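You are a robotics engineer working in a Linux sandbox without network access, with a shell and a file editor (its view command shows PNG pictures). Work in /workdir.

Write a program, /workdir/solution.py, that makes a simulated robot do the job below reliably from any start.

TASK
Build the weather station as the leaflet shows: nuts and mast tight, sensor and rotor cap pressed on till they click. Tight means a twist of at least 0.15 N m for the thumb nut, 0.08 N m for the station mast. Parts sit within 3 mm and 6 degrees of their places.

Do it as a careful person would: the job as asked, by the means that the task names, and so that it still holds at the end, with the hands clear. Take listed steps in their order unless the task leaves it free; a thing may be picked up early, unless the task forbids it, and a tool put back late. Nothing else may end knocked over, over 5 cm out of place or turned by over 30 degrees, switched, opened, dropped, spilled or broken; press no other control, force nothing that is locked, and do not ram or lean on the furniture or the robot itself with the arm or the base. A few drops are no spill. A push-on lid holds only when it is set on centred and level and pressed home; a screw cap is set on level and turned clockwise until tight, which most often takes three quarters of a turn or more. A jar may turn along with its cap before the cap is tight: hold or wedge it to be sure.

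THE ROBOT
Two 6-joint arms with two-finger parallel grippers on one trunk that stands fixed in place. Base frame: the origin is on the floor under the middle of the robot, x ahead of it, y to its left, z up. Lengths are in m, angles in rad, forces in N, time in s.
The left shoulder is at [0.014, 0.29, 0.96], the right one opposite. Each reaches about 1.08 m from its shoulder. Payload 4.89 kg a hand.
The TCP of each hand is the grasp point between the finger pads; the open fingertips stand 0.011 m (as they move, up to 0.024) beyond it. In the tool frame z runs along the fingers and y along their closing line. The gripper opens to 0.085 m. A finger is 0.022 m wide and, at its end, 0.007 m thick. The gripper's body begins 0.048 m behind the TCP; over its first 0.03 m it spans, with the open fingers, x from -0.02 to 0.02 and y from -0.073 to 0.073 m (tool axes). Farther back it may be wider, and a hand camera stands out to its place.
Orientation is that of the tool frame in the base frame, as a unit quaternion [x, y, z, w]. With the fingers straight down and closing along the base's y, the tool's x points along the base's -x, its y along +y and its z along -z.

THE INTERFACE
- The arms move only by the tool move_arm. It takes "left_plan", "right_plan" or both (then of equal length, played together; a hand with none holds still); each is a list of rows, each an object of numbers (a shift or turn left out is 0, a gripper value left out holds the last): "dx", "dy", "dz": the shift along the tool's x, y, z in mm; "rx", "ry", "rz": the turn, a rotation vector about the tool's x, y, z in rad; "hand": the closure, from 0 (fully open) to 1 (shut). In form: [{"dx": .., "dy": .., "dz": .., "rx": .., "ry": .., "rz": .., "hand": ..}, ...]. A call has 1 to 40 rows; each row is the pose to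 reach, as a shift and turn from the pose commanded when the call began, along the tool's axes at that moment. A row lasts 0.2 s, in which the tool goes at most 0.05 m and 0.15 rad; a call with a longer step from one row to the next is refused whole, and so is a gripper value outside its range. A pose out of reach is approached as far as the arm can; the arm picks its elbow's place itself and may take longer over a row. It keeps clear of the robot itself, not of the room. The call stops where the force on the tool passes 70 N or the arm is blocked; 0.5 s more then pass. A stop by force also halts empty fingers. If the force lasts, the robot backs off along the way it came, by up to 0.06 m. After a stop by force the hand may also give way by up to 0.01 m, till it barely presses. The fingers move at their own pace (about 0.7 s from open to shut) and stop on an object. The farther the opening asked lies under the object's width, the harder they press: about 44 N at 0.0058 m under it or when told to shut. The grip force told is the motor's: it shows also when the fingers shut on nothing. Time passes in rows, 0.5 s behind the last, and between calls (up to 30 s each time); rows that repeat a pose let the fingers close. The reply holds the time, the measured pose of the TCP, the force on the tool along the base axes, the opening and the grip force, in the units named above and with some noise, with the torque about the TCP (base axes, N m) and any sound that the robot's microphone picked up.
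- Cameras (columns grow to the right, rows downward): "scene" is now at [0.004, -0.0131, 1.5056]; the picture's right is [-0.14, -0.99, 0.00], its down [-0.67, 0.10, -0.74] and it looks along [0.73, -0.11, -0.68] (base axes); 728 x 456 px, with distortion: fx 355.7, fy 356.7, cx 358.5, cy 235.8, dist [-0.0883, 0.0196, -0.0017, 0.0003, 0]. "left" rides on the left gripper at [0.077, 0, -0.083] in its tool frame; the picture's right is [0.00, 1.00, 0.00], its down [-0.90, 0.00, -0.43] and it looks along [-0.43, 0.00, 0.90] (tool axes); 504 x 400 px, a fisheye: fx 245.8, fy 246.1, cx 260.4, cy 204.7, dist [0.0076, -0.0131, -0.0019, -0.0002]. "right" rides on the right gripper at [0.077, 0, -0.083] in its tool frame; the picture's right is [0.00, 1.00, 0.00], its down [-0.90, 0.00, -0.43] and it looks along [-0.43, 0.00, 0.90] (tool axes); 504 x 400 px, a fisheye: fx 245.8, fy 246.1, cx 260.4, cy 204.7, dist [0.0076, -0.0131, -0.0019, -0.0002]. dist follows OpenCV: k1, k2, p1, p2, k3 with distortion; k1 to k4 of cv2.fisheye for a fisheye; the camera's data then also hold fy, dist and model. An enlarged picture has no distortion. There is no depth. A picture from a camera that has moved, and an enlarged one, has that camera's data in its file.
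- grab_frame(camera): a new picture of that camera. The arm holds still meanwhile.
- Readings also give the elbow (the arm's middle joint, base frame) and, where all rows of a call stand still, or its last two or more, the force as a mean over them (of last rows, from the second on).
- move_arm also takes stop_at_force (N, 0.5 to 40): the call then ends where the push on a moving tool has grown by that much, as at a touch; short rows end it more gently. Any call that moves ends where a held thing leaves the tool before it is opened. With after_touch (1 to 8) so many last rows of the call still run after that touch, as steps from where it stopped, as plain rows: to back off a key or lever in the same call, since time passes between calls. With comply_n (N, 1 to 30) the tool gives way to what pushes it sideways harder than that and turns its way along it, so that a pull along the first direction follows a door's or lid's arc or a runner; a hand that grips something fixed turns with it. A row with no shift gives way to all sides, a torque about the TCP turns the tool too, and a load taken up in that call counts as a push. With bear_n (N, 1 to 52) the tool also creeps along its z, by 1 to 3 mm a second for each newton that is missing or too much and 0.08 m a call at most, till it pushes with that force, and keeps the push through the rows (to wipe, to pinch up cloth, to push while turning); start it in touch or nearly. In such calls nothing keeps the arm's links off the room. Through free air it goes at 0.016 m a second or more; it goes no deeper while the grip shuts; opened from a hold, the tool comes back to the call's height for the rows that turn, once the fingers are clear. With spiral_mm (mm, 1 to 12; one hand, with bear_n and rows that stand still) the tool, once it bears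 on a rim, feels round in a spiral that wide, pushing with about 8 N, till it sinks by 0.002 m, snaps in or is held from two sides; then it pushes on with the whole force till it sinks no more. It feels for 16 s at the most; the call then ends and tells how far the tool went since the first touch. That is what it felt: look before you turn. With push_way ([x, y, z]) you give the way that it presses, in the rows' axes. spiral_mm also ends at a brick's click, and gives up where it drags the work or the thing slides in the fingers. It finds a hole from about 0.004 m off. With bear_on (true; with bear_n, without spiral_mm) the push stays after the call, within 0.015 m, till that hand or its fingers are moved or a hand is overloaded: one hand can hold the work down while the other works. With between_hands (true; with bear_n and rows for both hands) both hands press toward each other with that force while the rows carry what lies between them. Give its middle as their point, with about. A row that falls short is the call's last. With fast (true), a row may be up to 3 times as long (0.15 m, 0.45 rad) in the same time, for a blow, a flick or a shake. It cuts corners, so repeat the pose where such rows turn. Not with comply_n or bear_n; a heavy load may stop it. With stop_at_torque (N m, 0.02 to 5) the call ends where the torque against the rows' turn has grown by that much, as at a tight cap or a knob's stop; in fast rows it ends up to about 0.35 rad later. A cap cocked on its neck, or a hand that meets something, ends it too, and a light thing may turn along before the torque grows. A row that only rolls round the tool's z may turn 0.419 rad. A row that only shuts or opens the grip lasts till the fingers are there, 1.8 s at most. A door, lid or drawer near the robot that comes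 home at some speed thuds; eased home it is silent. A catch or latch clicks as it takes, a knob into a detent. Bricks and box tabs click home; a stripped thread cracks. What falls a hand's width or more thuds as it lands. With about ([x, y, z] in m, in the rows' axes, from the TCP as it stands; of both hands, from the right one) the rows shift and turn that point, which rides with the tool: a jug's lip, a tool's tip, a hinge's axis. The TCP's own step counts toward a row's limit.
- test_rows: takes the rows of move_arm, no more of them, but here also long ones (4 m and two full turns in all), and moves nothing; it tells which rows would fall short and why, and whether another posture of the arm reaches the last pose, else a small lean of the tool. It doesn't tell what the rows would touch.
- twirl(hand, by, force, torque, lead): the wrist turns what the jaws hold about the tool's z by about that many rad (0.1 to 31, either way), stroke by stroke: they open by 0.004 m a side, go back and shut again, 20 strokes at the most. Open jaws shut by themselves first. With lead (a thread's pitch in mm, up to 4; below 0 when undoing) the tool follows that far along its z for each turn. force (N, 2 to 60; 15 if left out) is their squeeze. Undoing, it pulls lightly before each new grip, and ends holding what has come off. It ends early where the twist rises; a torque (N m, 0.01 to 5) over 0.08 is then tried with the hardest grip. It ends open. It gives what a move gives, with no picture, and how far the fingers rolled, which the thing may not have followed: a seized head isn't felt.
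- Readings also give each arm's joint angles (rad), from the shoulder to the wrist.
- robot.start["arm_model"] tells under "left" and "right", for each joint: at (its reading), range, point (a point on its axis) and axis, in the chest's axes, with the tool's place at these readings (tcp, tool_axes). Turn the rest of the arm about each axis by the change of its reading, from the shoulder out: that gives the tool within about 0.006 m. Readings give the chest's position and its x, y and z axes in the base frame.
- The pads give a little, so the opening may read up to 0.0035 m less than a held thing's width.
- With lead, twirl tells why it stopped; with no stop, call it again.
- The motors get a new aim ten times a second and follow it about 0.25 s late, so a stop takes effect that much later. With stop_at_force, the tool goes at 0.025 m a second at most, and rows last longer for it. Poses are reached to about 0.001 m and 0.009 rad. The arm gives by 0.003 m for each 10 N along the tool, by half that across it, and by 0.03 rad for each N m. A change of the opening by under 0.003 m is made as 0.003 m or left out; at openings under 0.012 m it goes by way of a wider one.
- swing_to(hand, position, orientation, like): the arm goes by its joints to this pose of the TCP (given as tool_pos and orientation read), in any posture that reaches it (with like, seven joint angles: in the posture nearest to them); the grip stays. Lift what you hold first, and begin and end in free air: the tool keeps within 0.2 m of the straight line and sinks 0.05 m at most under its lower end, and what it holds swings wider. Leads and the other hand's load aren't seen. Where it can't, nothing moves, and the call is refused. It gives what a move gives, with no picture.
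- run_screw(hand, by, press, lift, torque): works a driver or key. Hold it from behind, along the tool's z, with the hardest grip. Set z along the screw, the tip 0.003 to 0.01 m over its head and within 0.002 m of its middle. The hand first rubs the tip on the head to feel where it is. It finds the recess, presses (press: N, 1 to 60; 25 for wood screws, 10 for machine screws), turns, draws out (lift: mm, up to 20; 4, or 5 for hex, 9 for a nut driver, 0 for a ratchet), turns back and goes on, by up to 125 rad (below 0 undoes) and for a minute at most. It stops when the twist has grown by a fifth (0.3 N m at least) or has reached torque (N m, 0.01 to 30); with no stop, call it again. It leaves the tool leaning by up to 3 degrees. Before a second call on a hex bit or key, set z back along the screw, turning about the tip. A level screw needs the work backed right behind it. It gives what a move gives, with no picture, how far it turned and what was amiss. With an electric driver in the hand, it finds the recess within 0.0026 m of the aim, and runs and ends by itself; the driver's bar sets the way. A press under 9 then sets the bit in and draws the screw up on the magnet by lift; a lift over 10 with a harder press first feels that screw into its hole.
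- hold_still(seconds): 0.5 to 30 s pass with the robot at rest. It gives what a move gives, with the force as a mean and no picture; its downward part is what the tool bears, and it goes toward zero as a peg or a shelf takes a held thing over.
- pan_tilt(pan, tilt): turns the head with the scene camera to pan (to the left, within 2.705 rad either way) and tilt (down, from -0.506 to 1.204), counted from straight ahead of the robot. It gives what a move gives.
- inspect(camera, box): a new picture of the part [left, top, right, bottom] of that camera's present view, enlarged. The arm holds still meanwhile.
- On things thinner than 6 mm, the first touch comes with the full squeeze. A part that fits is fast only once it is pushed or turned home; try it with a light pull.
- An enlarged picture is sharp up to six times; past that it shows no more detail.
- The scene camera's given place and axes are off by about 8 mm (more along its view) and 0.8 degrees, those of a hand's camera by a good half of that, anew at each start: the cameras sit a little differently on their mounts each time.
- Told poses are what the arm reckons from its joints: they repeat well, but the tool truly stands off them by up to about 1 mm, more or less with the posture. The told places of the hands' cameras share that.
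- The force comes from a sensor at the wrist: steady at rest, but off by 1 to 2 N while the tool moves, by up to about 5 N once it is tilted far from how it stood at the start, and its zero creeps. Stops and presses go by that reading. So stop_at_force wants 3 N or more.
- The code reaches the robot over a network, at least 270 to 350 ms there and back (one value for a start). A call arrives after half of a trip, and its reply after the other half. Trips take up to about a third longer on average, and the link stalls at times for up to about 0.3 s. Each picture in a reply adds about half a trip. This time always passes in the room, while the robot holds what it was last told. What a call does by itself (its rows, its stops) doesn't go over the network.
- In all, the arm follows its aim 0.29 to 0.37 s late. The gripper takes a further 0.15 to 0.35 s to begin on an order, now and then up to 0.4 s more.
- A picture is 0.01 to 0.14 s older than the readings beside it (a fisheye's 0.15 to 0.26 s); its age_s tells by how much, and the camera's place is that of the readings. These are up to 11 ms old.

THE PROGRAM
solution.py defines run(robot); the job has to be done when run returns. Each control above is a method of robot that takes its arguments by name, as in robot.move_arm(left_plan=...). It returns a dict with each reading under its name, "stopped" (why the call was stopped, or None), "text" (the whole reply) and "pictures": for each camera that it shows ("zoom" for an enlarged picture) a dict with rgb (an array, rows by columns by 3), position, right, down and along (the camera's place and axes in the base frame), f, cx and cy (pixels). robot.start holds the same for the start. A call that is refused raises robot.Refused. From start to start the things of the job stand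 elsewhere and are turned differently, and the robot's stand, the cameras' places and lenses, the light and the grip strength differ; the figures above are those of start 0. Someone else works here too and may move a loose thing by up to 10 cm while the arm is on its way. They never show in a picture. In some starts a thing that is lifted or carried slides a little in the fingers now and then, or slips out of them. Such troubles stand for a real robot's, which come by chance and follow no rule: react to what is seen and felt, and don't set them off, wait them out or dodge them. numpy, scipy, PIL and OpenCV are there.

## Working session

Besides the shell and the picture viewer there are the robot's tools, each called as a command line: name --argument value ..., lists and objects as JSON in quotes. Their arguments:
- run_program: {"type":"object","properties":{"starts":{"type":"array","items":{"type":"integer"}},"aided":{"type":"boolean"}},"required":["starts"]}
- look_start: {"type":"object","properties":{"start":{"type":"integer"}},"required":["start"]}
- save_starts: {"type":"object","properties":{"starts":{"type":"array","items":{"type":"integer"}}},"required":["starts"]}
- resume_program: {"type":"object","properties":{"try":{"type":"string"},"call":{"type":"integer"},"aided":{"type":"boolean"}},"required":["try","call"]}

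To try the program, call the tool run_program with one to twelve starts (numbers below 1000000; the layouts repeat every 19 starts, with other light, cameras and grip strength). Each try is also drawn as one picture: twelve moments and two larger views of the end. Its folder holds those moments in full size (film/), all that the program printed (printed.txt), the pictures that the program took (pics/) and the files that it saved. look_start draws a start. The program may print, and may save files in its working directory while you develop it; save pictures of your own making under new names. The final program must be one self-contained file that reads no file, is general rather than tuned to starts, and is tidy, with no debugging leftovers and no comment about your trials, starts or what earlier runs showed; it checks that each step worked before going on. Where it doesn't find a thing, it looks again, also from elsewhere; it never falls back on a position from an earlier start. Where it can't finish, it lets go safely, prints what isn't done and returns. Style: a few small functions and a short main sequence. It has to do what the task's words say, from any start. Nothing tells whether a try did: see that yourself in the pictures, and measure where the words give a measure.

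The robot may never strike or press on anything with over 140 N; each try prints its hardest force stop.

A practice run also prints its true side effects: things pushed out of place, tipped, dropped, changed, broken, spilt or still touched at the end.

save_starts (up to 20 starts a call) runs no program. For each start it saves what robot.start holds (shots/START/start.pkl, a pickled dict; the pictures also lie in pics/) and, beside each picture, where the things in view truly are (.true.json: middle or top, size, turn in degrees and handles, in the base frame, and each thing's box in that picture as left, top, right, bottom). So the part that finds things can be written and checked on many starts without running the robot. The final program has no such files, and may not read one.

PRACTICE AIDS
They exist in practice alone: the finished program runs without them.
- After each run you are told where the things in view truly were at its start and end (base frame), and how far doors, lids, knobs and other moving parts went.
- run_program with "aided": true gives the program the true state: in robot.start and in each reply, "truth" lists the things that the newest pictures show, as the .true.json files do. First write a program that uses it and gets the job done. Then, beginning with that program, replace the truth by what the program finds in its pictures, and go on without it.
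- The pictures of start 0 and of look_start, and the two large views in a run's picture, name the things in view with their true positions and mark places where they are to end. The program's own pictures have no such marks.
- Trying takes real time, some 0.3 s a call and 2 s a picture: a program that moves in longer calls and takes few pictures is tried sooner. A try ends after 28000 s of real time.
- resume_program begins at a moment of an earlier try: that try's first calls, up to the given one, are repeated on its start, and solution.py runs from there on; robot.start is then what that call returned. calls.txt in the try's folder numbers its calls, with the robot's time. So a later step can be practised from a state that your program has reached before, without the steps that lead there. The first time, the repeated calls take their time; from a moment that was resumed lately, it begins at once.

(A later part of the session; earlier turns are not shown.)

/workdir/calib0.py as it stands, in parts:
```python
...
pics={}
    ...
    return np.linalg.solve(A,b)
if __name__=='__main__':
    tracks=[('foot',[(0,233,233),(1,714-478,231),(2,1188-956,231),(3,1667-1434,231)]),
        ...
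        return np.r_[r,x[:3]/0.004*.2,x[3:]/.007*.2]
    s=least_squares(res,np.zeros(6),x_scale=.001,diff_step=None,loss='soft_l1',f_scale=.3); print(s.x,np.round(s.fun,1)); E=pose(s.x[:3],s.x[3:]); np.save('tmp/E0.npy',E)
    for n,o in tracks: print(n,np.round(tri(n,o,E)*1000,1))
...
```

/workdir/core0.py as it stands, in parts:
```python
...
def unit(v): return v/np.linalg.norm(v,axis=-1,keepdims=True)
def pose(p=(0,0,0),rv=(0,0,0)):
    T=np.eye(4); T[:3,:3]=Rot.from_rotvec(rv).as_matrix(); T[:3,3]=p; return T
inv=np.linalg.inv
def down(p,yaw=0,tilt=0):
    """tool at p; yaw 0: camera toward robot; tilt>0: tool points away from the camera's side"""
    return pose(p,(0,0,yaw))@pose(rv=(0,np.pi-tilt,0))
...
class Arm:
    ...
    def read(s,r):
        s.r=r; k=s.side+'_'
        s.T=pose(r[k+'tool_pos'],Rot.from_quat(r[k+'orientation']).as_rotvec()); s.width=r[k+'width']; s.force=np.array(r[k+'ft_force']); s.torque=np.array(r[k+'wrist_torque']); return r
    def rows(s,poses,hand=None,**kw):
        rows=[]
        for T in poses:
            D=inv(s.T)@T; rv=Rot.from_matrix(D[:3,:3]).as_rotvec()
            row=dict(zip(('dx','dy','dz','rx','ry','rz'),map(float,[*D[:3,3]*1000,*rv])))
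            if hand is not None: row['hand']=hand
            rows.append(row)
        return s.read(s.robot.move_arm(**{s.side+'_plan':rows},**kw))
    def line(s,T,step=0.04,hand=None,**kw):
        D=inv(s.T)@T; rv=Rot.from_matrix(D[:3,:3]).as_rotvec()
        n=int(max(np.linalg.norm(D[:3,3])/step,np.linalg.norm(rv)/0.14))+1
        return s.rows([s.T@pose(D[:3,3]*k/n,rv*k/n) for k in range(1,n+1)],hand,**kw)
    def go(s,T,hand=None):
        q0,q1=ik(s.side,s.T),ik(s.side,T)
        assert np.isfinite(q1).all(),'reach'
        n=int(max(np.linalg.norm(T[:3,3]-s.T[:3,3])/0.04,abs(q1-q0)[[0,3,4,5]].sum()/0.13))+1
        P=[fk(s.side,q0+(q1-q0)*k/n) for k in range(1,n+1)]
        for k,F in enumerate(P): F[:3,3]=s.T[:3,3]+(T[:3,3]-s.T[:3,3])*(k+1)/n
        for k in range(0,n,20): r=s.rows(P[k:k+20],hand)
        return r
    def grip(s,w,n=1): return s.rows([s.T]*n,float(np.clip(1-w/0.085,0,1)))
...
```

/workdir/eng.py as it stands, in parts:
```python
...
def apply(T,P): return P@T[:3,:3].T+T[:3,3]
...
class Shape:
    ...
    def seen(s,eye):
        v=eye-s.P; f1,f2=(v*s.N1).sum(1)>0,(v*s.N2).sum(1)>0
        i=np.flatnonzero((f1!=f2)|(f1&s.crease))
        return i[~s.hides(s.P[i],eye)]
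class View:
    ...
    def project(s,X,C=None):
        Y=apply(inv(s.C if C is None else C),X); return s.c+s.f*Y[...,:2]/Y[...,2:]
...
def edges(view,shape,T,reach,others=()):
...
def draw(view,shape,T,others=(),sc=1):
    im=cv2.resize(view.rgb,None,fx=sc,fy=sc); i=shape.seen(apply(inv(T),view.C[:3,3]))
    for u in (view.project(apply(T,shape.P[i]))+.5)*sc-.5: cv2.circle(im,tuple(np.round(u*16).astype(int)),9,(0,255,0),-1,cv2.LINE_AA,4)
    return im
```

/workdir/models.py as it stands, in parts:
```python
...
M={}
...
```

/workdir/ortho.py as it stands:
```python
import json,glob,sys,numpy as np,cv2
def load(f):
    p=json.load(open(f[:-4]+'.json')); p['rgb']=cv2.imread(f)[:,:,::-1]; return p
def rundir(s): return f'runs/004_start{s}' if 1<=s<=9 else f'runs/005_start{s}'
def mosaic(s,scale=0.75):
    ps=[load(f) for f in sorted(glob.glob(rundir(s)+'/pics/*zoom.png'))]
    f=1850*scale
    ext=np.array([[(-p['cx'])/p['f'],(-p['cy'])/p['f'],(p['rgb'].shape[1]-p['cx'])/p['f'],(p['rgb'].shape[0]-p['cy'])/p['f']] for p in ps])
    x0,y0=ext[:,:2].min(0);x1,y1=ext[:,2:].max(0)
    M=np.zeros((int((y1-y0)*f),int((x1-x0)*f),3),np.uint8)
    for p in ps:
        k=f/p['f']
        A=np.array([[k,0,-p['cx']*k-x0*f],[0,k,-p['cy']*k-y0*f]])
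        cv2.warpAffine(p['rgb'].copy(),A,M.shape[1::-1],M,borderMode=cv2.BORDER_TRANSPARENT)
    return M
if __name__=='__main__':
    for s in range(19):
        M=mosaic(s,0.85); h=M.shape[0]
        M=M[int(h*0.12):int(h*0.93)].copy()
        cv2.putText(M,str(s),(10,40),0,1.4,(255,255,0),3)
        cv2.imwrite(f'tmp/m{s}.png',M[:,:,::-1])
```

```bash
cd /workdir; cat > shapefit.py <<'E'
from calib0 import *
from scipy.spatial import cKDTree
E0=np.load('tmp/E0.npy')
def resid(views,sh,T,obs,E=None):
    r=[]
    for V,(uv,n,w) in zip(views,obs):
        C=V.C if E is None else V.C@E
        i=sh.seen(apply(inv(T),C[:3,3])); X=apply(T,sh.P[i]); p=V.project(X,C); m=unit(V.project(X+sh.D[i]@T[:3,:3].T*1e-4,C)-p)[:,::-1]*[1,-1]
        f=lambda n:np.c_[n[:,0]**2-n[:,1]**2,2*n[:,0]*n[:,1]]*6
        j=cKDTree(np.c_[p,f(m)]).query(np.c_[uv,f(n)])[1]
        r.append(((p[j]-uv)*m[j]).sum(1)*np.sign((m[j]*n).sum(1))*np.sqrt(w))
    return np.concatenate(r)
def run(name,views,T,free,dof,d=None,reaches=(12,8,6,4,3,3),cal=False,sd=3.):
    d=dict(d or M[name][0]); mk=M[name][1]; E=np.eye(4)
    for reach in reaches:
        sh=mk(d); obs=[edges(V,sh,T,reach)[1:4] for V in views]
        def f(x):
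            dd=dict(d); 
            for k,v in zip(free,x): dd[k]+=v
            y=np.zeros(6); y[dof]=x[len(free):len(free)+len(dof)]
            TT=pose(y[:3]/1000)@T; TT[:3,:3]=pose(rv=y[3:]/30)[:3,:3]@T[:3,:3]
            EE=pose(x[-6:-3]/1000,x[-3:]/200) if cal else None
            return dd,TT,EE
        def res(x):
            dd,TT,EE=f(x); return resid(views,sh if not x[:len(free)].any() else mk(dd),TT,obs,EE)
        n=len(free)+len(dof)+6*cal; r0=res(np.zeros(n)); J=np.array([(res(np.eye(n)[k]*.05)-r0)/.05 for k in range(n)]).T; J=np.clip(J,-15,15); x=np.zeros(n)
        for it in range(8):
            w=1/(1+((r0+J@x)/(reach/5))**2); x=-np.linalg.solve(J.T@(w[:,None]*J)+np.eye(n)*sd,J.T@(w*r0))
        d,T,EE=f(x)
        if cal:
            E=E@EE
            for V in views: V.C=V.C@EE
    print(name,{k:round(float(v),2) for k,v in d.items()},np.round(T[:3,3]*1000,1),np.round(Rot.from_matrix(T[:3,:3]).as_euler('ZYX',degrees=True),1),'med res',np.round(np.median(abs(r0)),2))
    sh=mk(d)
    return d,T,[draw(V,sh,T) for V in views],E
def sheet(ims,f,cols=4):
    ims=ims+[ims[0]*0]*(-len(ims)%cols); cv2.imwrite(f,np.vstack([np.hstack(ims[k:k+cols]) for k in range(0,len(ims),cols)])[:,:,::-1])
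def P(x,y,z,yaw=0,pitch=0,roll=0):
    T=pose(np.array([x,y,z])/1000); T[:3,:3]=Rot.from_euler('ZYX',[yaw,pitch,roll],degrees=True).as_matrix(); return T
if __name__=='__main__':
    vs=lambda n,E=E0:[View(p,E) for p in pics[n]]
    ims=[]
    M['foot'][0].update(rx=37.5,dz=48,pz=57,dl=110)
    for n in('louvre','roof'): M[n][0].update(hx=37.5)
    d,T,im,E=run('foot',vs('foot'),P(876.6,-193,740,4.2),list(M['foot'][0]),[0,1,5]); ims+=im
    d,T,im,E=run('louvre',vs('louvre'),P(715.8,-93.8,740,-63.3),list(M['louvre'][0]),[0,1,5]); ims+=im[:2]
    d,T,im,E=run('roof',vs('roof'),P(905.8,-67.6,740,163.7),list(M['roof'][0]),[0,1,5]); ims+=im[:2]
    for n,T in(('spacer',P(801.6,-102.3,740)),('collar',P(638.3,-511.3,740)),('cap',P(945.5,-304,740)),('mast',P(859.5,-530,748)),('hub',P(785.1,-629.1,740,20))):
        if n=='mast': M[n][0].update(h=51,sz=120)
        d,T,im,E=run(n,vs(n),T,list(M[n][0]),[0,1,5] if n=='hub' else[0,1],reaches=(20,12,8,6,4,3,3)); ims+=im[1:2]
    d,T,im,E=run('vane',vs('vane')[:1]*2+vs('vane')[1:],P(981,-418,740,120),list(M['vane'][0]),[0,1,5]); ims+=im[1:]
    sheet(ims,'tmp/a.png')
E
time python3 shapefit.py
```

```text
foot {'bh': 14.87, 'dl': 108.01, 'dw': 42.47, 'dz': 49.59, 'dt': 2.87, 'rr': 2.79, 'rx': 37.98, 'rz': 124.52, 'pr': 2.63, 'pz': 58.05} [ 877.1 -192.9  740. ] [4.7 0.  0. ] med res 0.42
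louvre {'L': 119.17, 'W': 53.86, 'r': 8.74, 'h': 8.4, 'L2': 108.01, 'W2': 42.58, 'r2': 3.18, 'H': 13.91, 'hr': 3.13, 'hx': 37.59, 'cr': 11.46} [716. -94. 740.] [-63.1   0.    0. ] med res 0.29
roof {'L': 119.38, 'W': 53.84, 'r': 8.9, 'h': 8.59, 'L2': 108.35, 'W2': 43.19, 'r2': 2.91, 'H': 14.58, 'hr': 3.25, 'hx': 37.71, 'sr': 3.08, 'sz': 26.38} [906.  -67.7 740. ] [163.6   0.    0. ] med res 0.28
spacer {'r': 7.49, 'h': 15.79, 'c': 0.73, 'hr': 3.35} [ 801.5 -102.4  740. ] [0. 0. 0.] med res 0.16
collar {'r': 8.9, 'h': 17.64, 'c': 0.64, 'hr': 3.25} [ 638.3 -511.3  740. ] [0. 0. 0.] med res 0.36
cap {'r': 12.7, 'h': 8.92, 'dh': 7.78} [ 945.7 -304.1  740. ] [0. 0. 0.] med res 0.53
mast {'r': 9.91, 'h': 51.38, 'sr': 2.48, 'sz': 121.22} [ 859.5 -530.4  748. ] [0. 0. 0.] med res 0.54
hub {'r': 24.79, 'h': 15.44, 'hr': 3.2, 'sx': 13.38, 'sw': 3.03} [ 785.2 -629.3  740. ] [20.7  0.   0. ] med res 0.29
vane {'r': 9.91, 'h': 17.42, 'hr': 2.94, 'az': 9.12, 'ar': 3.29, 'n0': 29.83, 'n1': 49.46, 'nr': 5.37, 't0': -32.62, 't1': -60.74, 't2': -77.21, 'tz': 27.9, 'tb': 1.68, 'tw': 1.13} [ 981.1 -418.   740. ] [120.2   0.    0. ] med res 0.32
real	0m5.483s
user	0m5.502s
sys	0m0.144s
```

View /workdir/tmp/a.png

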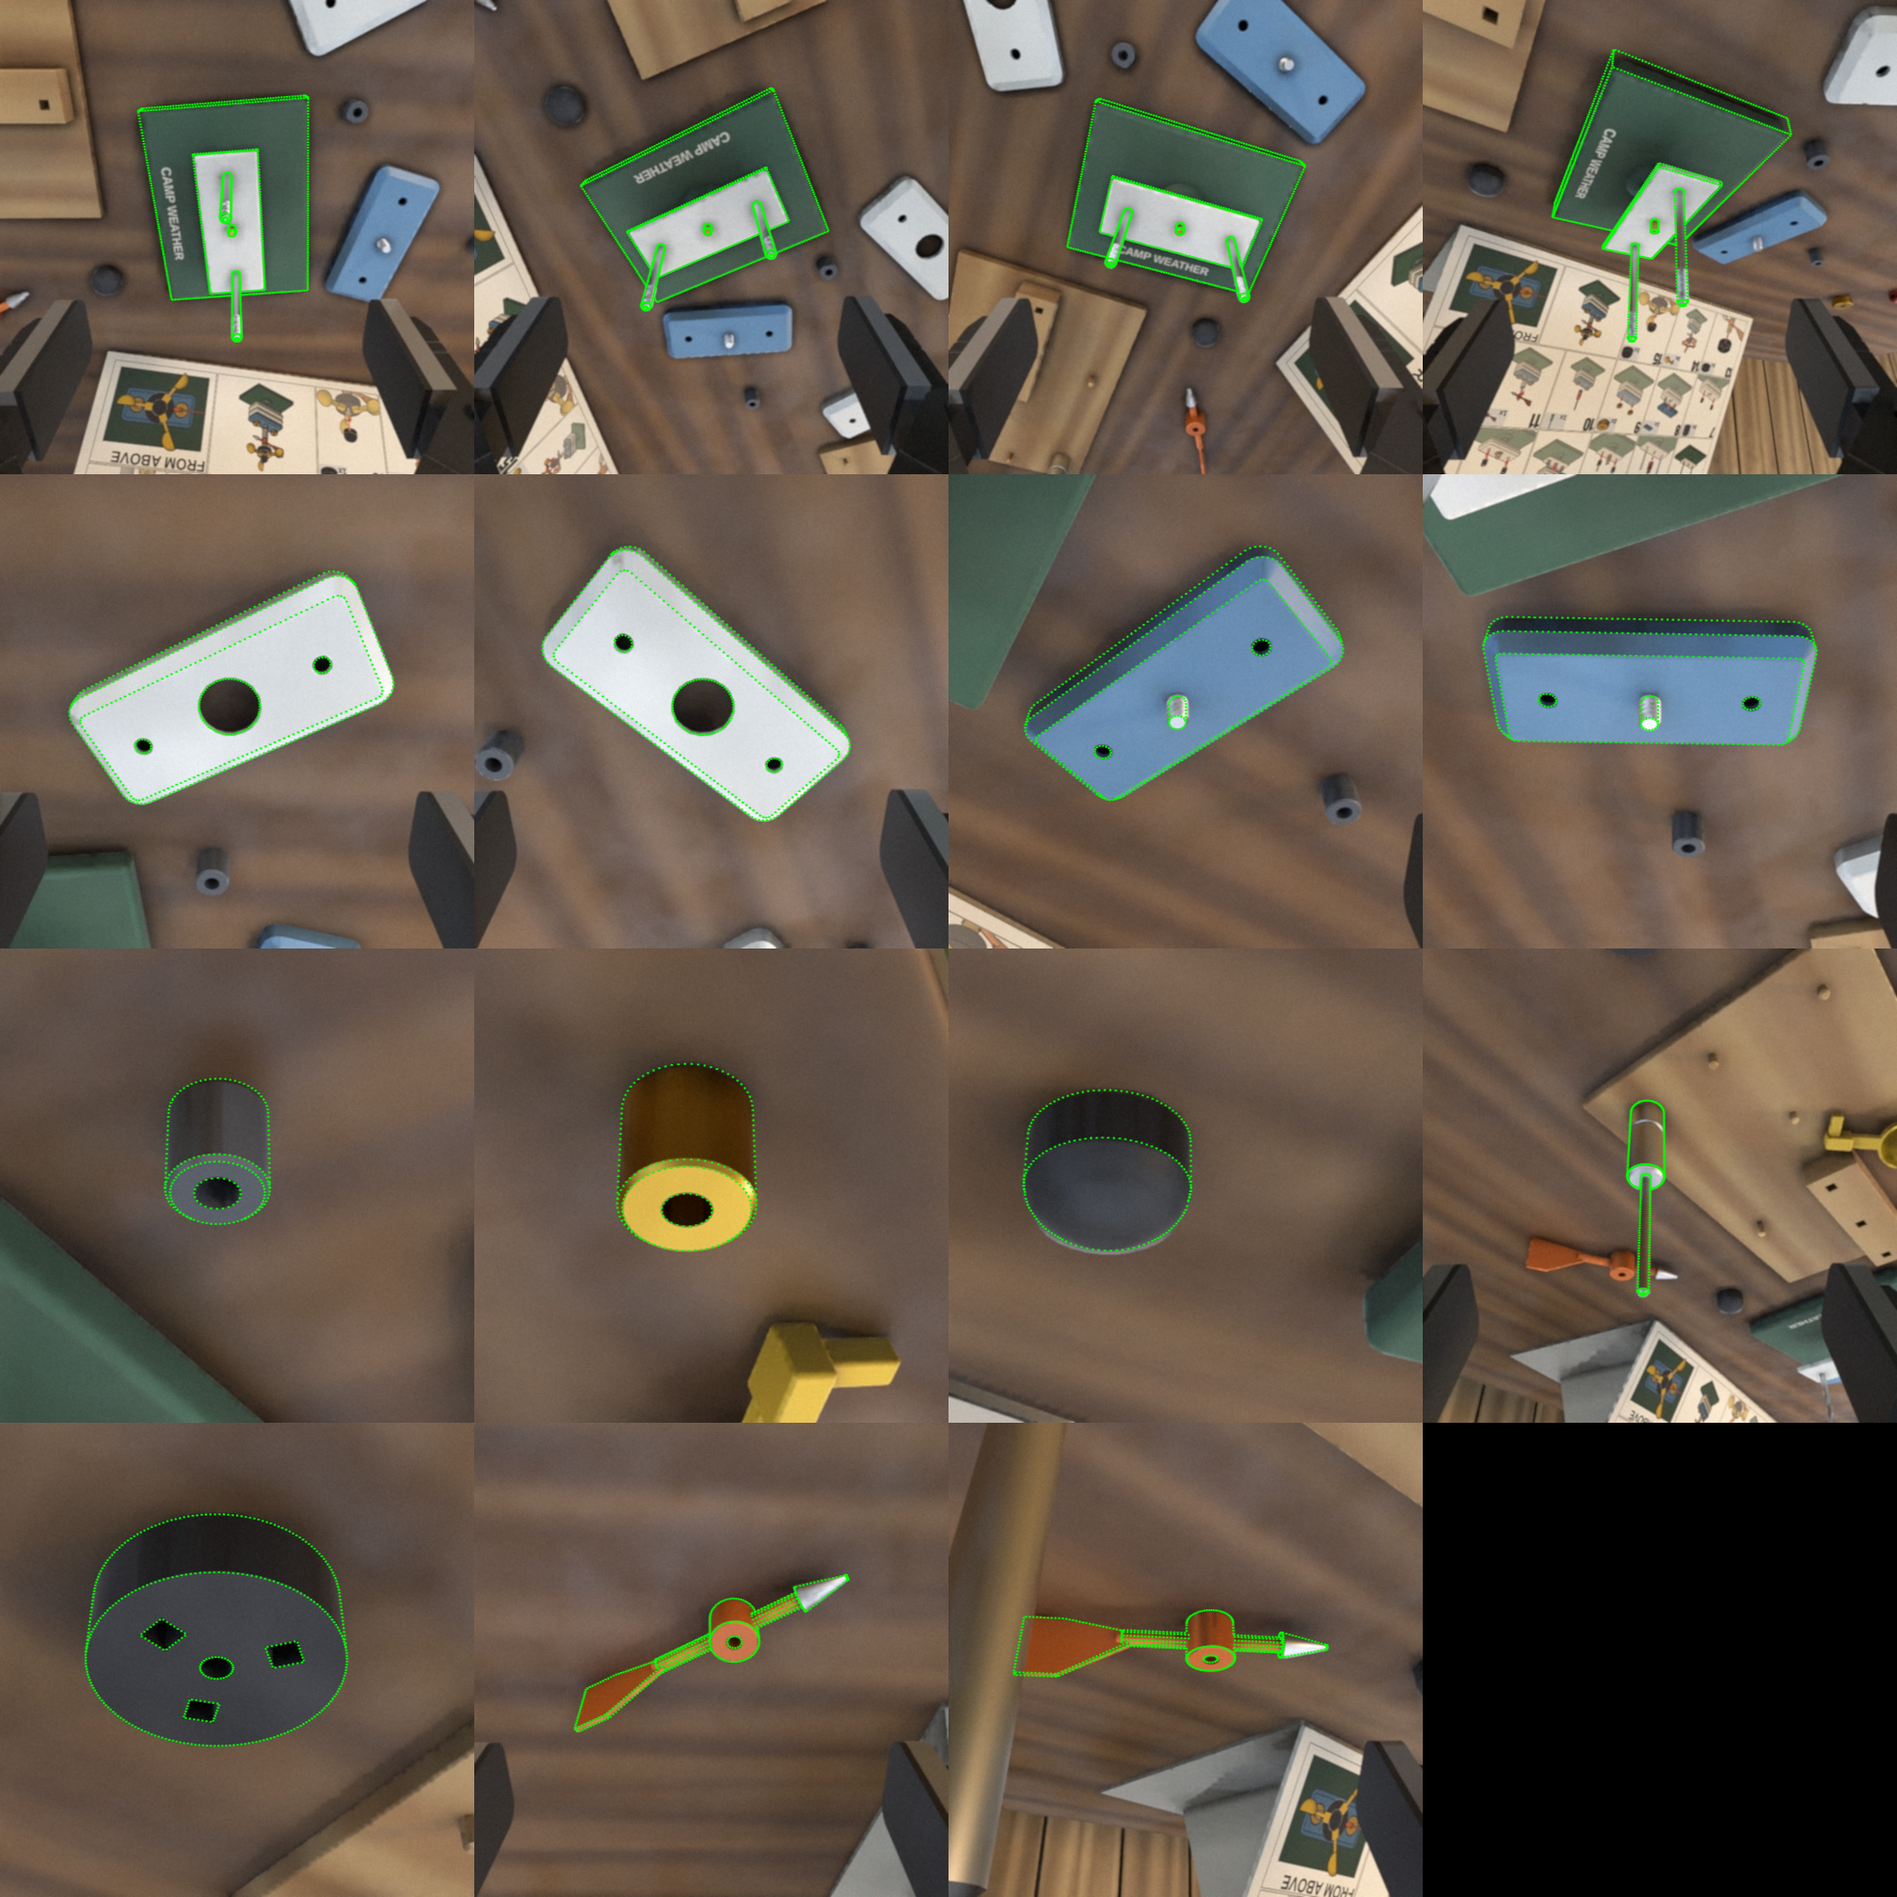

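```bash
cd /workdir; cat > sf2.py <<'E'
from shapefit import *
vs=lambda n,E=E0:[View(p,E) for p in pics[n]]
ims=[]
# cup: x toward the bowl, y up
b=np.array([646,-253.9,754.8]); x=np.array([np.cos(np.radians(112)),np.sin(np.radians(112)),0]); T=np.eye(4); T[:3,:3]=np.array([x,[0,0,1],np.cross(x,[0,0,1])]).T
print(T[:3,:3])
T[:3,3]=(b-T[:3,:3]@[41,3,3.5])/1000
M['cup'][0].update(bx=41,R=14.5,Ri=13,b1=10,b0=-3.3)
d,T,im,E=run('cup',vs('cup'),T,[],[0,1,2,3,4,5],reaches=(25,15,10)); 
d,T,im,E=run('cup',vs('cup'),T,list(M['cup'][0]),[0,1,2,3,4,5],reaches=(12,10,8,6,5,4,3,3,3),sd=1); ims+=im
M['cap'][0].update(r=12.7,h=9,dh=9.5)
d,T,im,E=run('cap',vs('cap'),P(945.7,-304.1,740),['r','h','dh'],[0,1],reaches=(6,4,3,3)); ims+=im
for k in range(2):
    d,T,im,E=run('nut',vs('nut',np.eye(4))[k:k+1],P(636.7,279,746.5),[],[0,1,2],reaches=(30,20,10,6))
    d,T,im,E=run('nut',vs('nut',np.eye(4))[k:k+1],T,list(M['nut'][0]),[0,1],reaches=(8,6,4,3)); ims+=im
for k in range(3):
    a=unit(np.array([-9.1,31.2,0])); T=np.eye(4); T[:3,:3]=np.array([np.cross([0,0,1],a),[0,0,1],a]).T; T[:3,3]=[.9455,.1995,.751]
    d,T,im,E=run('sensor',vs('sensor',np.eye(4))[k:k+1],T,[],[0,1,5],reaches=(40,30,20,12))
    d,T,im,E=run('sensor',vs('sensor',np.eye(4))[k:k+1],T,[],[0,1,2,5],reaches=(12,8,6))
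    d,T,im,E=run('sensor',vs('sensor',np.eye(4))[k:k+1],T,['g','h','r2','H','c','c2'],[0,1,2,5],reaches=(8,6,4,3)); ims+=im
sheet([i[60:440] for i in ims],'tmp/a.png')
E
python3 sf2.py
```

```text
[[-0.37460659  0.          0.92718385]
 [ 0.92718385  0.          0.37460659]
 [ 0.          1.         -0.        ]]
cup {'pw': 3.0, 'pl': 11.0, 'b0': -3.3, 'b1': 10.0, 'bw': 6.0, 'bh': 7.0, 'aw': 3.0, 'a0': 0.2, 'a1': 6.8, 'bx': 41.0, 'by': 3.0, 'bz': 3.5, 'R': 14.5, 'Ri': 13.0} [ 658.4 -293.1  751.3] [112.6  -1.3  89.9] med res 1.61
cup {'pw': 2.85, 'pl': 12.63, 'b0': -4.42, 'b1': 9.34, 'bw': 5.8, 'bh': 7.52, 'aw': 3.3, 'a0': 0.29, 'a1': 8.1, 'bx': 41.58, 'by': 3.08, 'bz': 4.18, 'R': 15.04, 'Ri': 13.36} [ 658.2 -293.4  750. ] [114.   -3.4  90.4] med res 0.57
cap {'r': 12.79, 'h': 8.92, 'dh': 9.12} [ 945.8 -304.   740. ] [0. 0. 0.] med res 0.59
nut {'r': 12.0, 'h': 10.0, 'c': 0.8, 'hr': 3.2} [634.6 279.2 755.2] [0. 0. 0.] med res 1.03
nut {'r': 12.07, 'h': 9.47, 'c': 0.52, 'hr': 2.67} [634.9 279.2 755.2] [0. 0. 0.] med res 0.55
nut {'r': 12.0, 'h': 10.0, 'c': 0.8, 'hr': 3.2} [634.  275.7 748.8] [0. 0. 0.] med res 0.92
nut {'r': 11.79, 'h': 10.03, 'c': 0.2, 'hr': 3.17} [633.6 275.4 748.8] [0. 0. 0.] med res 0.57
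sensor {'r': 8.0, 'g': 12.0, 'h': 23.0, 'r2': 6.5, 'H': 34.0, 'c': 1.0, 'c2': 1.5, 'hr': 3.2} [946.9 199.7 751. ] [-162.    0.   90.] med res 0.66
sensor {'r': 8.0, 'g': 12.0, 'h': 23.0, 'r2': 6.5, 'H': 34.0, 'c': 1.0, 'c2': 1.5, 'hr': 3.2} [947.2 199.7 750.4] [-162.4    0.    90. ] med res 0.48
sensor {'r': 8.0, 'g': 12.15, 'h': 23.01, 'r2': 6.46, 'H': 34.28, 'c': 1.08, 'c2': 1.74, 'hr': 3.2} [947.4 199.6 750.1] [-162.4    0.    90. ] med res 0.22
sensor {'r': 8.0, 'g': 12.0, 'h': 23.0, 'r2': 6.5, 'H': 34.0, 'c': 1.0, 'c2': 1.5, 'hr': 3.2} [949.2 198.4 751. ] [-161.6    0.    90. ] med res 1.28
sensor {'r': 8.0, 'g': 12.0, 'h': 23.0, 'r2': 6.5, 'H': 34.0, 'c': 1.0, 'c2': 1.5, 'hr': 3.2} [949.4 197.3 750.8] [-162.3    0.    90. ] med res 0.64
sensor {'r': 8.0, 'g': 12.0, 'h': 22.82, 'r2': 6.41, 'H': 34.68, 'c': 1.43, 'c2': 1.54, 'hr': 3.2} [949.2 197.4 751. ] [-162.5    0.    90. ] med res 0.16
sensor {'r': 8.0, 'g': 12.0, 'h': 23.0, 'r2': 6.5, 'H': 34.0, 'c': 1.0, 'c2': 1.5, 'hr': 3.2} [944.9 199.8 751. ] [-157.5    0.    90. ] med res 1.25
sensor {'r': 8.0, 'g': 12.0, 'h': 23.0, 'r2': 6.5, 'H': 34.0, 'c': 1.0, 'c2': 1.5, 'hr': 3.2} [945.1 200.2 750.3] [-158.2    0.    90. ] med res 0.89
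sensor {'r': 8.0, 'g': 12.68, 'h': 23.4, 'r2': 6.22, 'H': 35.28, 'c': 1.21, 'c2': 1.41, 'hr': 3.2} [945.3 200.2 749.1] [-161.    0.   90.] med res 0.35
```

View /workdir/tmp/a.png

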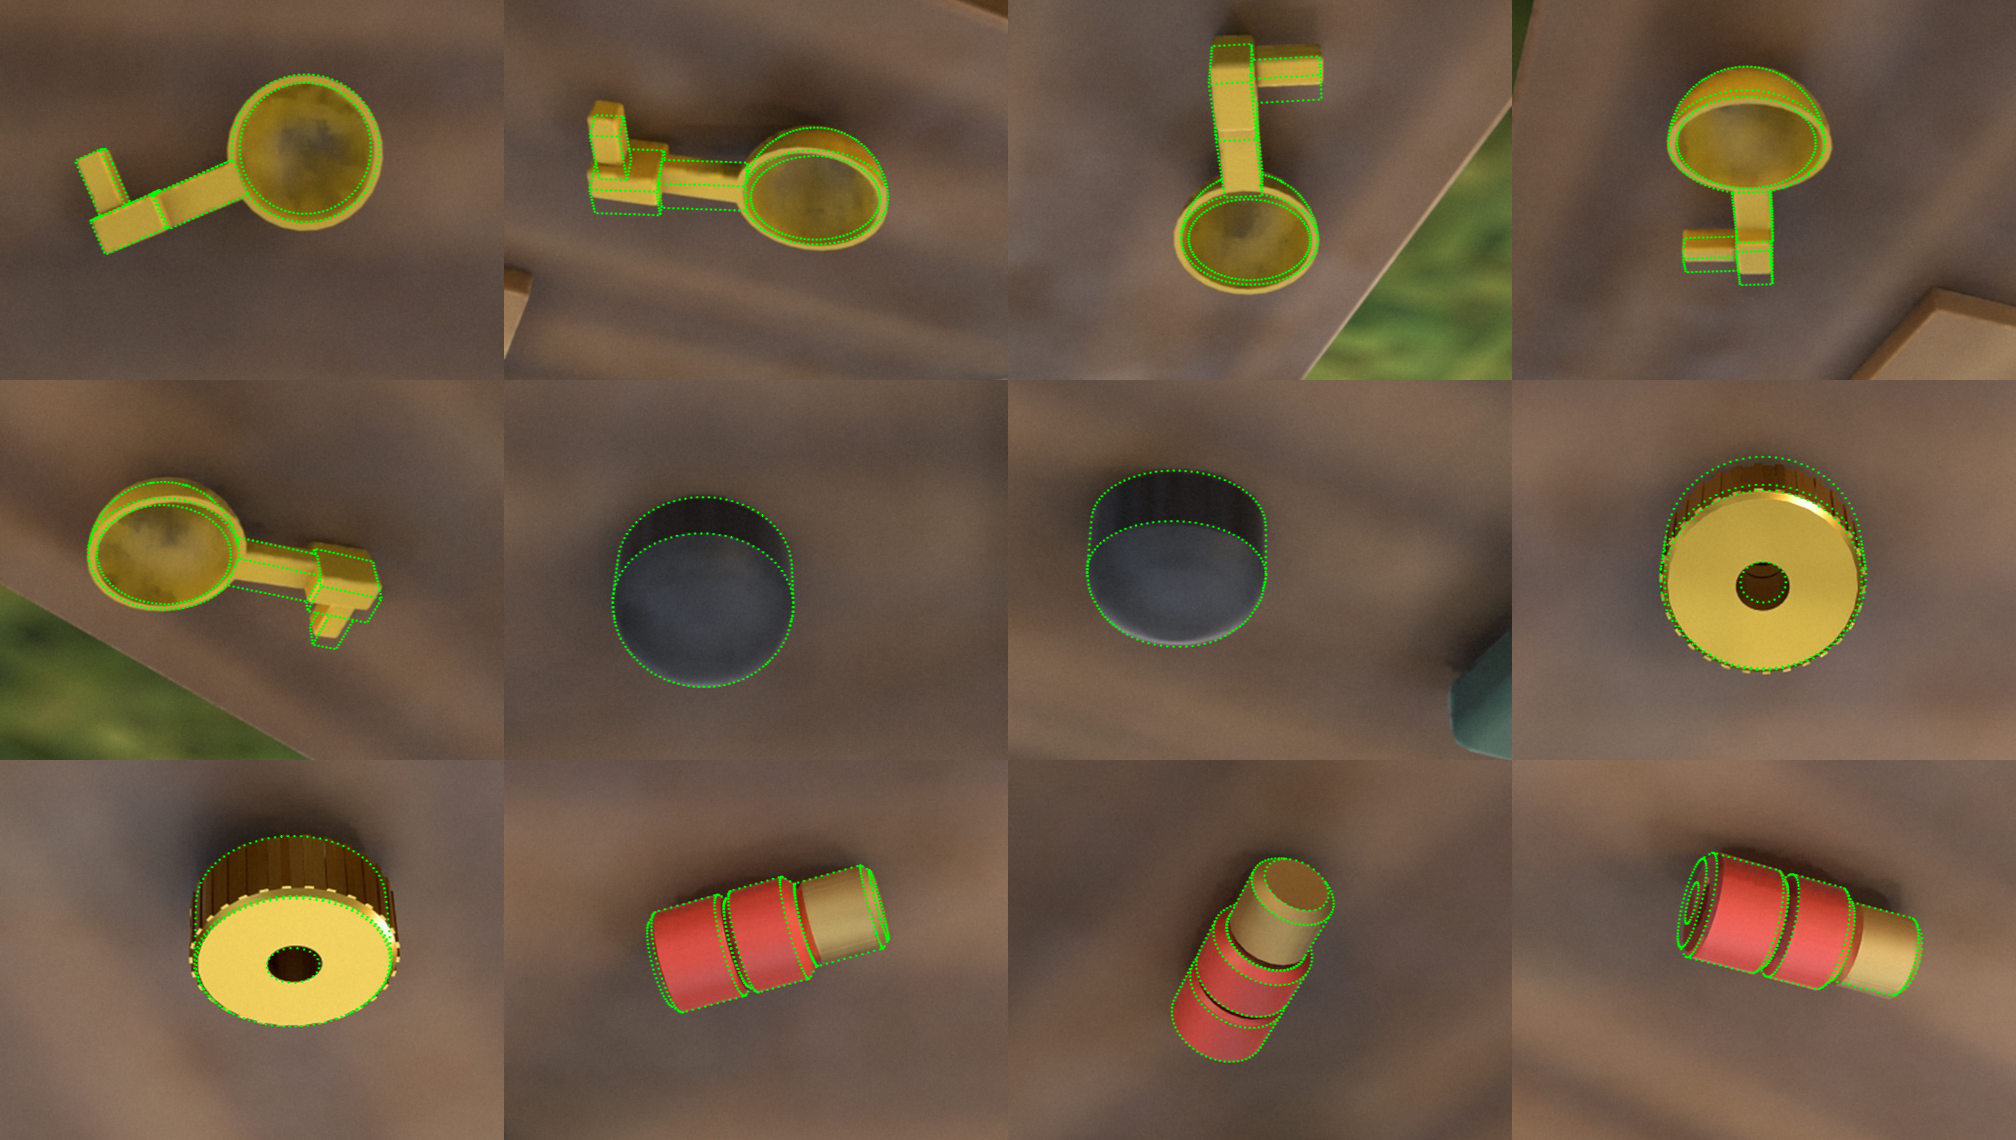

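```bash
cd /workdir; cat > sf2.py <<'E'
from shapefit import *
vs=lambda n,E=E0:[View(p,E) for p in pics[n]]
ims=[]
b=np.array([646,-253.9,754.8]); a=np.radians(112);p=np.radians(13); x=np.array([np.cos(a)*np.cos(p),np.sin(a)*np.cos(p),np.sin(p)]); z=unit(np.cross(x,[0,0,1])); T=np.eye(4); T[:3,:3]=np.array([x,np.cross(z,x),z]).T
T[:3,3]=(b-T[:3,:3]@[42,0,4])/1000
M['cup'][0].update(bx=42,R=15,Ri=13.4,b1=10,b0=-3.5,by=0,bw=5.5,bz=4,bh=8,a0=.5,a1=7.5,aw=2.5,pl=13,pw=2.8)
d,T,im,E=run('cup',vs('cup'),T,[],[0,1,2,3,4,5],reaches=(15,10)); 
d,T,im,E=run('cup',vs('cup'),T,list(M['cup'][0]),[0,1,2,3,4,5],reaches=(12,10,8,6,5,4,3,3,3),sd=1); ims+=im
M['nut'][0].update(r=13,h=10,c=1.2,hr=3.3)
for k in range(2):
    d,T,im,E=run('nut',vs('nut',np.eye(4))[k:k+1],P(*[(636.7,279,746.5),(638,281,744)][k]),[],[0,1,2],reaches=(30,20,10,6))
    d,T,im,E=run('nut',vs('nut',np.eye(4))[k:k+1],T,list(M['nut'][0]),[0,1],reaches=(8,6,4,3)); ims+=im
sheet([i[60:440] for i in ims],'tmp/a.png')
E
python3 sf2.py
```

```text
cup {'pw': 2.8, 'pl': 13.0, 'b0': -3.5, 'b1': 10.0, 'bw': 5.5, 'bh': 8.0, 'aw': 2.5, 'a0': 0.5, 'a1': 7.5, 'bx': 42.0, 'by': 0.0, 'bz': 4.0, 'R': 15.0, 'Ri': 13.4} [ 658.  -293.4  746.1] [112.7 -11.8  90.3] med res 1.32
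cup {'pw': 2.84, 'pl': 12.97, 'b0': -4.06, 'b1': 10.72, 'bw': 5.45, 'bh': 7.87, 'aw': 1.6, 'a0': 0.18, 'a1': 8.36, 'bx': 42.23, 'by': 1.94, 'bz': 4.67, 'R': 15.81, 'Ri': 14.14} [ 658.4 -293.9  746.5] [113.6 -10.   90.1] med res 0.74
nut {'r': 13.0, 'h': 10.0, 'c': 1.2, 'hr': 3.3} [636.  279.3 751.4] [0. 0. 0.] med res 1.07
nut {'r': 12.86, 'h': 10.51, 'c': 1.28, 'hr': 2.65} [636.  279.4 751.4] [0. 0. 0.] med res 0.63
nut {'r': 13.0, 'h': 10.0, 'c': 1.2, 'hr': 3.3} [636.2 282.2 742.6] [0. 0. 0.] med res 1.03
nut {'r': 13.05, 'h': 9.73, 'c': 0.77, 'hr': 3.45} [635.8 282.2 742.6] [0. 0. 0.] med res 0.33
```

View /workdir/tmp/a.png

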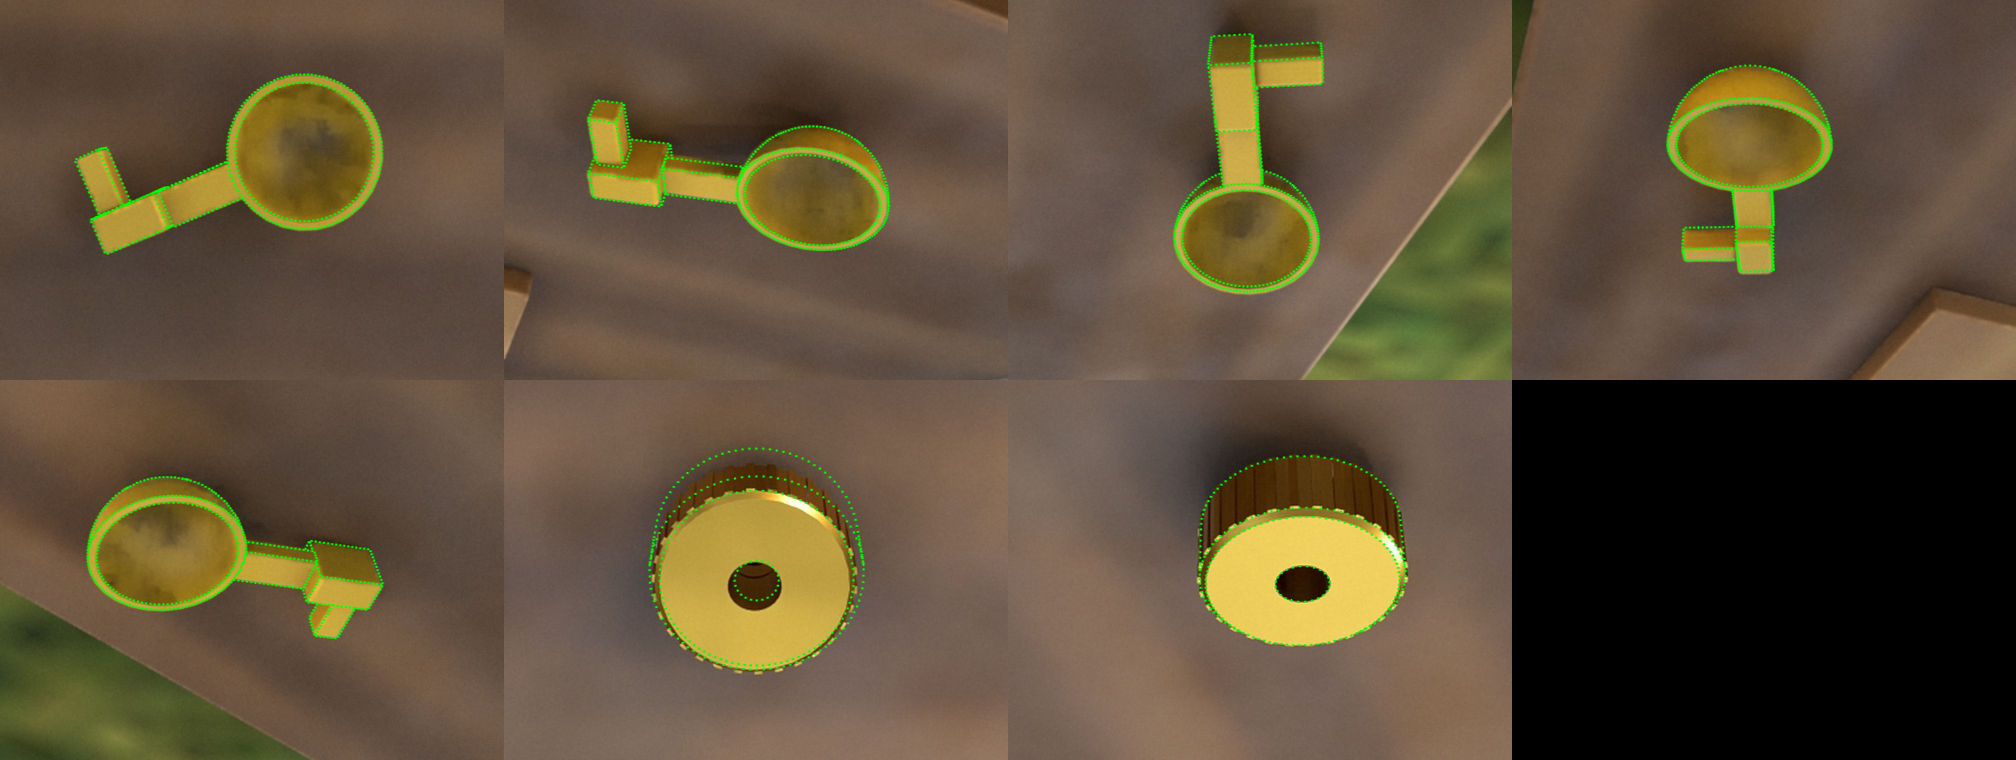

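```bash
cd /workdir
cat > exp.py <<'E'
def run(robot):
    L,R=Arm(robot,'left'),Arm(robot,'right')
    L.go(down([0.55,0.5,1.1]))
    log=[]
    p=robot.start['pictures']['scene']; eye=np.array(p['position']); al=np.array(p['along']); dn=np.array(p['down']); rt=np.array(p['right'])
    X=eye+0.62*al
    def shot(T,box):
        r=robot.inspect(camera='scene',box=box); log.append(dict(T=R.T.tolist(),w=R.width))
    for xa in (-al,rt):
        T=np.eye(4); T[:3,:3]=np.array([xa,np.cross(dn,xa),dn]).T; T[:3,3]=X
        R.go(T)
        for w in ((0.085,0.045,0.02) if xa is not rt else (0.085,)):
            R.grip(w); shot(T,[258,130,458,255])
        shot(T,[130,0,580,280])
    json.dump(log,open('log.json','w'))
    # fingertip height
    for w in (0.085,0.06,0.04,0.025,0.012,0.0):
        R.go(down([0.70,-0.55,0.80])); R.grip(w)
        R.line(down([0.70,-0.55,0.772]))
        r=R.line(down([0.70,-0.55,0.745]),step=0.001,stop_at_force=3)
        print(w,R.width,R.T[:3,3],R.force,r['stopped'],r['right_finger_force'])
        R.line(down([0.70,-0.55,0.79]))
    print(r['text'])
    # small moves
    G=down([0.70,-0.5,0.85],0.3); R.go(G)
    for k in range(3):
        print('err',np.round((R.T[:3,3]-G[:3,3])*1000,2),np.round(Rot.from_matrix(R.T[:3,:3]@G[:3,:3].T).as_rotvec(),4)); R.line(G)
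    for k in range(5):
        R.rows([R.T@pose([0.0003,0,0])]); print('step',np.round((R.T[:3,3]-G[:3,3])*1000,2))
    for k in range(3):
        R.rows([R.T]); print('still',np.round((R.T[:3,3]-G[:3,3])*1000,2))
    # foot
    R.go(down([0.80,-0.3,0.95]),hand=0.3)
    yaw=np.radians(4.5)
    R.go(down([0.877,-0.193,0.90],yaw)); R.line(down([0.877,-0.193,0.84],yaw))
    r=R.line(down([0.877,-0.193,0.800],yaw),stop_at_force=5); print(r['text'])
    robot.inspect(camera='scene',box=[300,120,460,260]); robot.grab_frame(camera='right')
    r=R.grip(0.03); print(R.width,r['right_finger_force'],R.force)
    r=R.line(pose([0,0,0.02])@R.T,step=0.005); r=R.read(robot.hold_still(seconds=1)); print(R.width,R.force,R.torque)
    r=R.line(pose([-0.03,-0.055,0])@R.T,step=0.02); print(r['stopped'],R.force)
    r=R.line(pose([0,0,-0.025])@R.T,step=0.003,stop_at_force=8); print(r['text'])
    R.grip(0.06); R.line(pose([0,0,0.1])@R.T)
E
cat core0.py exp.py > solution.py
```

```text
(no output)
```

run_program --starts '[0]' --aided true

```text
start 0: the program ran to its end; ended at 112 s after 68 calls; force stops 0; side effects: none; picture: runs/007_start0/film.png
truly, at the start (base frame, m): station foot middle [0.877, -0.193, 0.802], turned 4.0 degrees; shield louvre middle [0.716, -0.094, 0.747], turned -63.0 degrees; shield louvre middle [0.786, 0.075, 0.747], turned -165.0 degrees; shield roof middle [0.906, -0.068, 0.753], turned 163.0 degrees; shield spacer middle [0.654, 0.22, 0.748], turned -5.0 degrees; shield spacer middle [0.674, 0.137, 0.748], turned -108.0 degrees; shield spacer middle [0.695, 0.072, 0.748], turned 75.0 degrees; shield spacer middle [0.96, 0.329, 0.748], turned -37.0 degrees; shield spacer middle [0.801, -0.103, 0.748], turned 88.0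 degrees; shield spacer middle [0.913, 0.021, 0.748], turned -134.0 degrees; wind vane middle [0.988, -0.43, 0.754], turned 120.0 degrees; spindle collar middle [0.638, -0.512, 0.749], turned 122.0 degrees; rotor hub middle [0.785, -0.629, 0.748], turned 140.0 degrees; wind cup middle [0.657, -0.436, 0.748], turned 53.0 degrees; wind cup middle [0.757, -0.432, 0.756], turned 144.0 degrees; wind cup middle [0.651, -0.268, 0.747], turned 112.0 degrees
truly, at the end (base frame, m): station foot middle [0.846, -0.246, 0.806], turned 4.0 degrees; shield louvre middle [0.716, -0.094, 0.747], turned -63.0 degrees; shield louvre middle [0.786, 0.075, 0.747], turned -165.0 degrees; shield roof middle [0.906, -0.068, 0.753], turned 163.0 degrees; shield spacer middle [0.654, 0.22, 0.748], turned -5.0 degrees; shield spacer middle [0.674, 0.137, 0.748], turned -108.0 degrees; shield spacer middle [0.695, 0.072, 0.748], turned 75.0 degrees; shield spacer middle [0.96, 0.329, 0.748], turned -37.0 degrees; shield spacer middle [0.801, -0.103, 0.748], turned 88.0 degrees; shield spacer middle [0.913, 0.021, 0.748], turned -134.0 degrees; wind vane middle [0.988, -0.43, 0.754], turned 120.0 degrees; spindle collar middle [0.638, -0.512, 0.749], turned 122.0 degrees; rotor hub middle [0.785, -0.629, 0.748], turned 140.0 degrees; wind cup middle [0.657, -0.436, 0.748], turned 53.0 degrees; wind cup middle [0.757, -0.437, 0.755], turned 142.0 degrees; wind cup middle [0.651, -0.268, 0.747], turned 112.0 degrees
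]
chest axes: [[1.0, 0.0, 0.0], [0.0, 1.0, 0.0], [0.0, 0.0, 1.0]]
head pan, tilt: [-0.143, 0.742]
stopped in row 10 (right hand): the force on the tool changed by as much as was asked; the commanded pose now lies on the row's line, as far along as the tool got
err [0.1 1.  0. ] [-0.0056 -0.0029 -0.0069]
err [0.  0.1 0.1] [0.007  0.0071 0.003 ]
err [-0.1 -0.1  0.1] [-0.004  -0.0006  0.001 ]
step [-0.1  0.   0.1]
step [-0.1  0.   0.1]
step [-0.1  0.   0.1]
step [-1.4 -0.7 -1.1]
step [-1.3 -0.7 -0.9]
still [-1.3 -0.7 -0.9]
still [-1.3 -0.7 -0.9]
still [-1.3 -0.7 -0.9]
t: 98.2
left_tool_pos: [0.5501, 0.5001, 1.1001]
left_orientation: [0.0, 1.0, 0.0, 0.001]
left_ft_force: [-0.3, 0.1, -0.7]
left_wrist_torque: [-0.03, -0.04, 0.01]
left_width: 0.0851
left_finger_force: 0.2
left_joint angles: [-0.436, -0.028, 0.0, 1.709, 1.681, 1.569, -0.435]
left_elbow: [0.0519, 0.409, 1.3851]
right_tool_pos: [0.8771, -0.1931, 0.8004]
right_orientation: [-0.036, 0.999, 0.003, 0.001]
right_ft_force: [-0.6, 0.4, -0.1]
right_wrist_torque: [-0.04, -0.08, -0.01]
right_width: 0.06
right_finger_force: 0.1
right_joint angles: [0.11, 1.044, 0.0, 0.869, 1.915, 1.564, 0.038]
right_elbow: [0.424, -0.3731, 1.174]
right joints allow a turn about the tool's z of: [2.967, -2.967]
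chest position: [-0.0001, -0.0, 0.9601]
chest axes: [[1.0, 0.0, 0.0], [0.0, 1.0, 0.0], [0.0, 0.0, 1.0]]
head pan, tilt: [-0.143, 0.742]
0.0422 44.0 [0.  1.9 0.1]
0.0422 [ -0.7   0.2 -20.1] [-0.02 -0.1  -0.02]
None [ -0.6   1.3 -20.2]
t: 108.7
left_tool_pos: [0.5505, 0.4998, 1.0999]
left_orientation: [0.0, 1.0, 0.0, 0.0]
left_ft_force: [-0.3, -0.3, 0.0]
left_wrist_torque: [0.03, -0.05, 0.01]
left_width: 0.0851
left_finger_force: 0.0
left_joint angles: [-0.436, -0.028, 0.0, 1.709, 1.681, 1.569, -0.435]
left_elbow: [0.0519, 0.409, 1.3851]
right_tool_pos: [0.8471, -0.2487, 0.8061]
right_orientation: [-0.036, 0.999, 0.001, -0.001]
right_ft_force: [-0.9, 0.6, -18.7]
right_wrist_torque: [-0.04, -0.09, -0.04]
right_width: 0.0422
right_finger_force: 44.1
right_joint angles: [0.047, 0.925, 0.0, 1.086, 2.011, 1.569, -0.024]
right_elbow: [0.399, -0.397, 1.216]
right joints allow a turn about the tool's z of: [2.967, -2.967]
chest position: [0.0005, -0.0002, 0.9602]
chest axes: [[1.0, 0.0, -0.0005], [0.0, 1.0, 0.0001], [0.0005, -0.0001, 1.0]]
head pan, tilt: [-0.143, 0.742]
stopped in row 8 (right hand): the force on the tool changed by as much as was asked; the commanded pose now lies on the row's line, as far along as the tool got
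```

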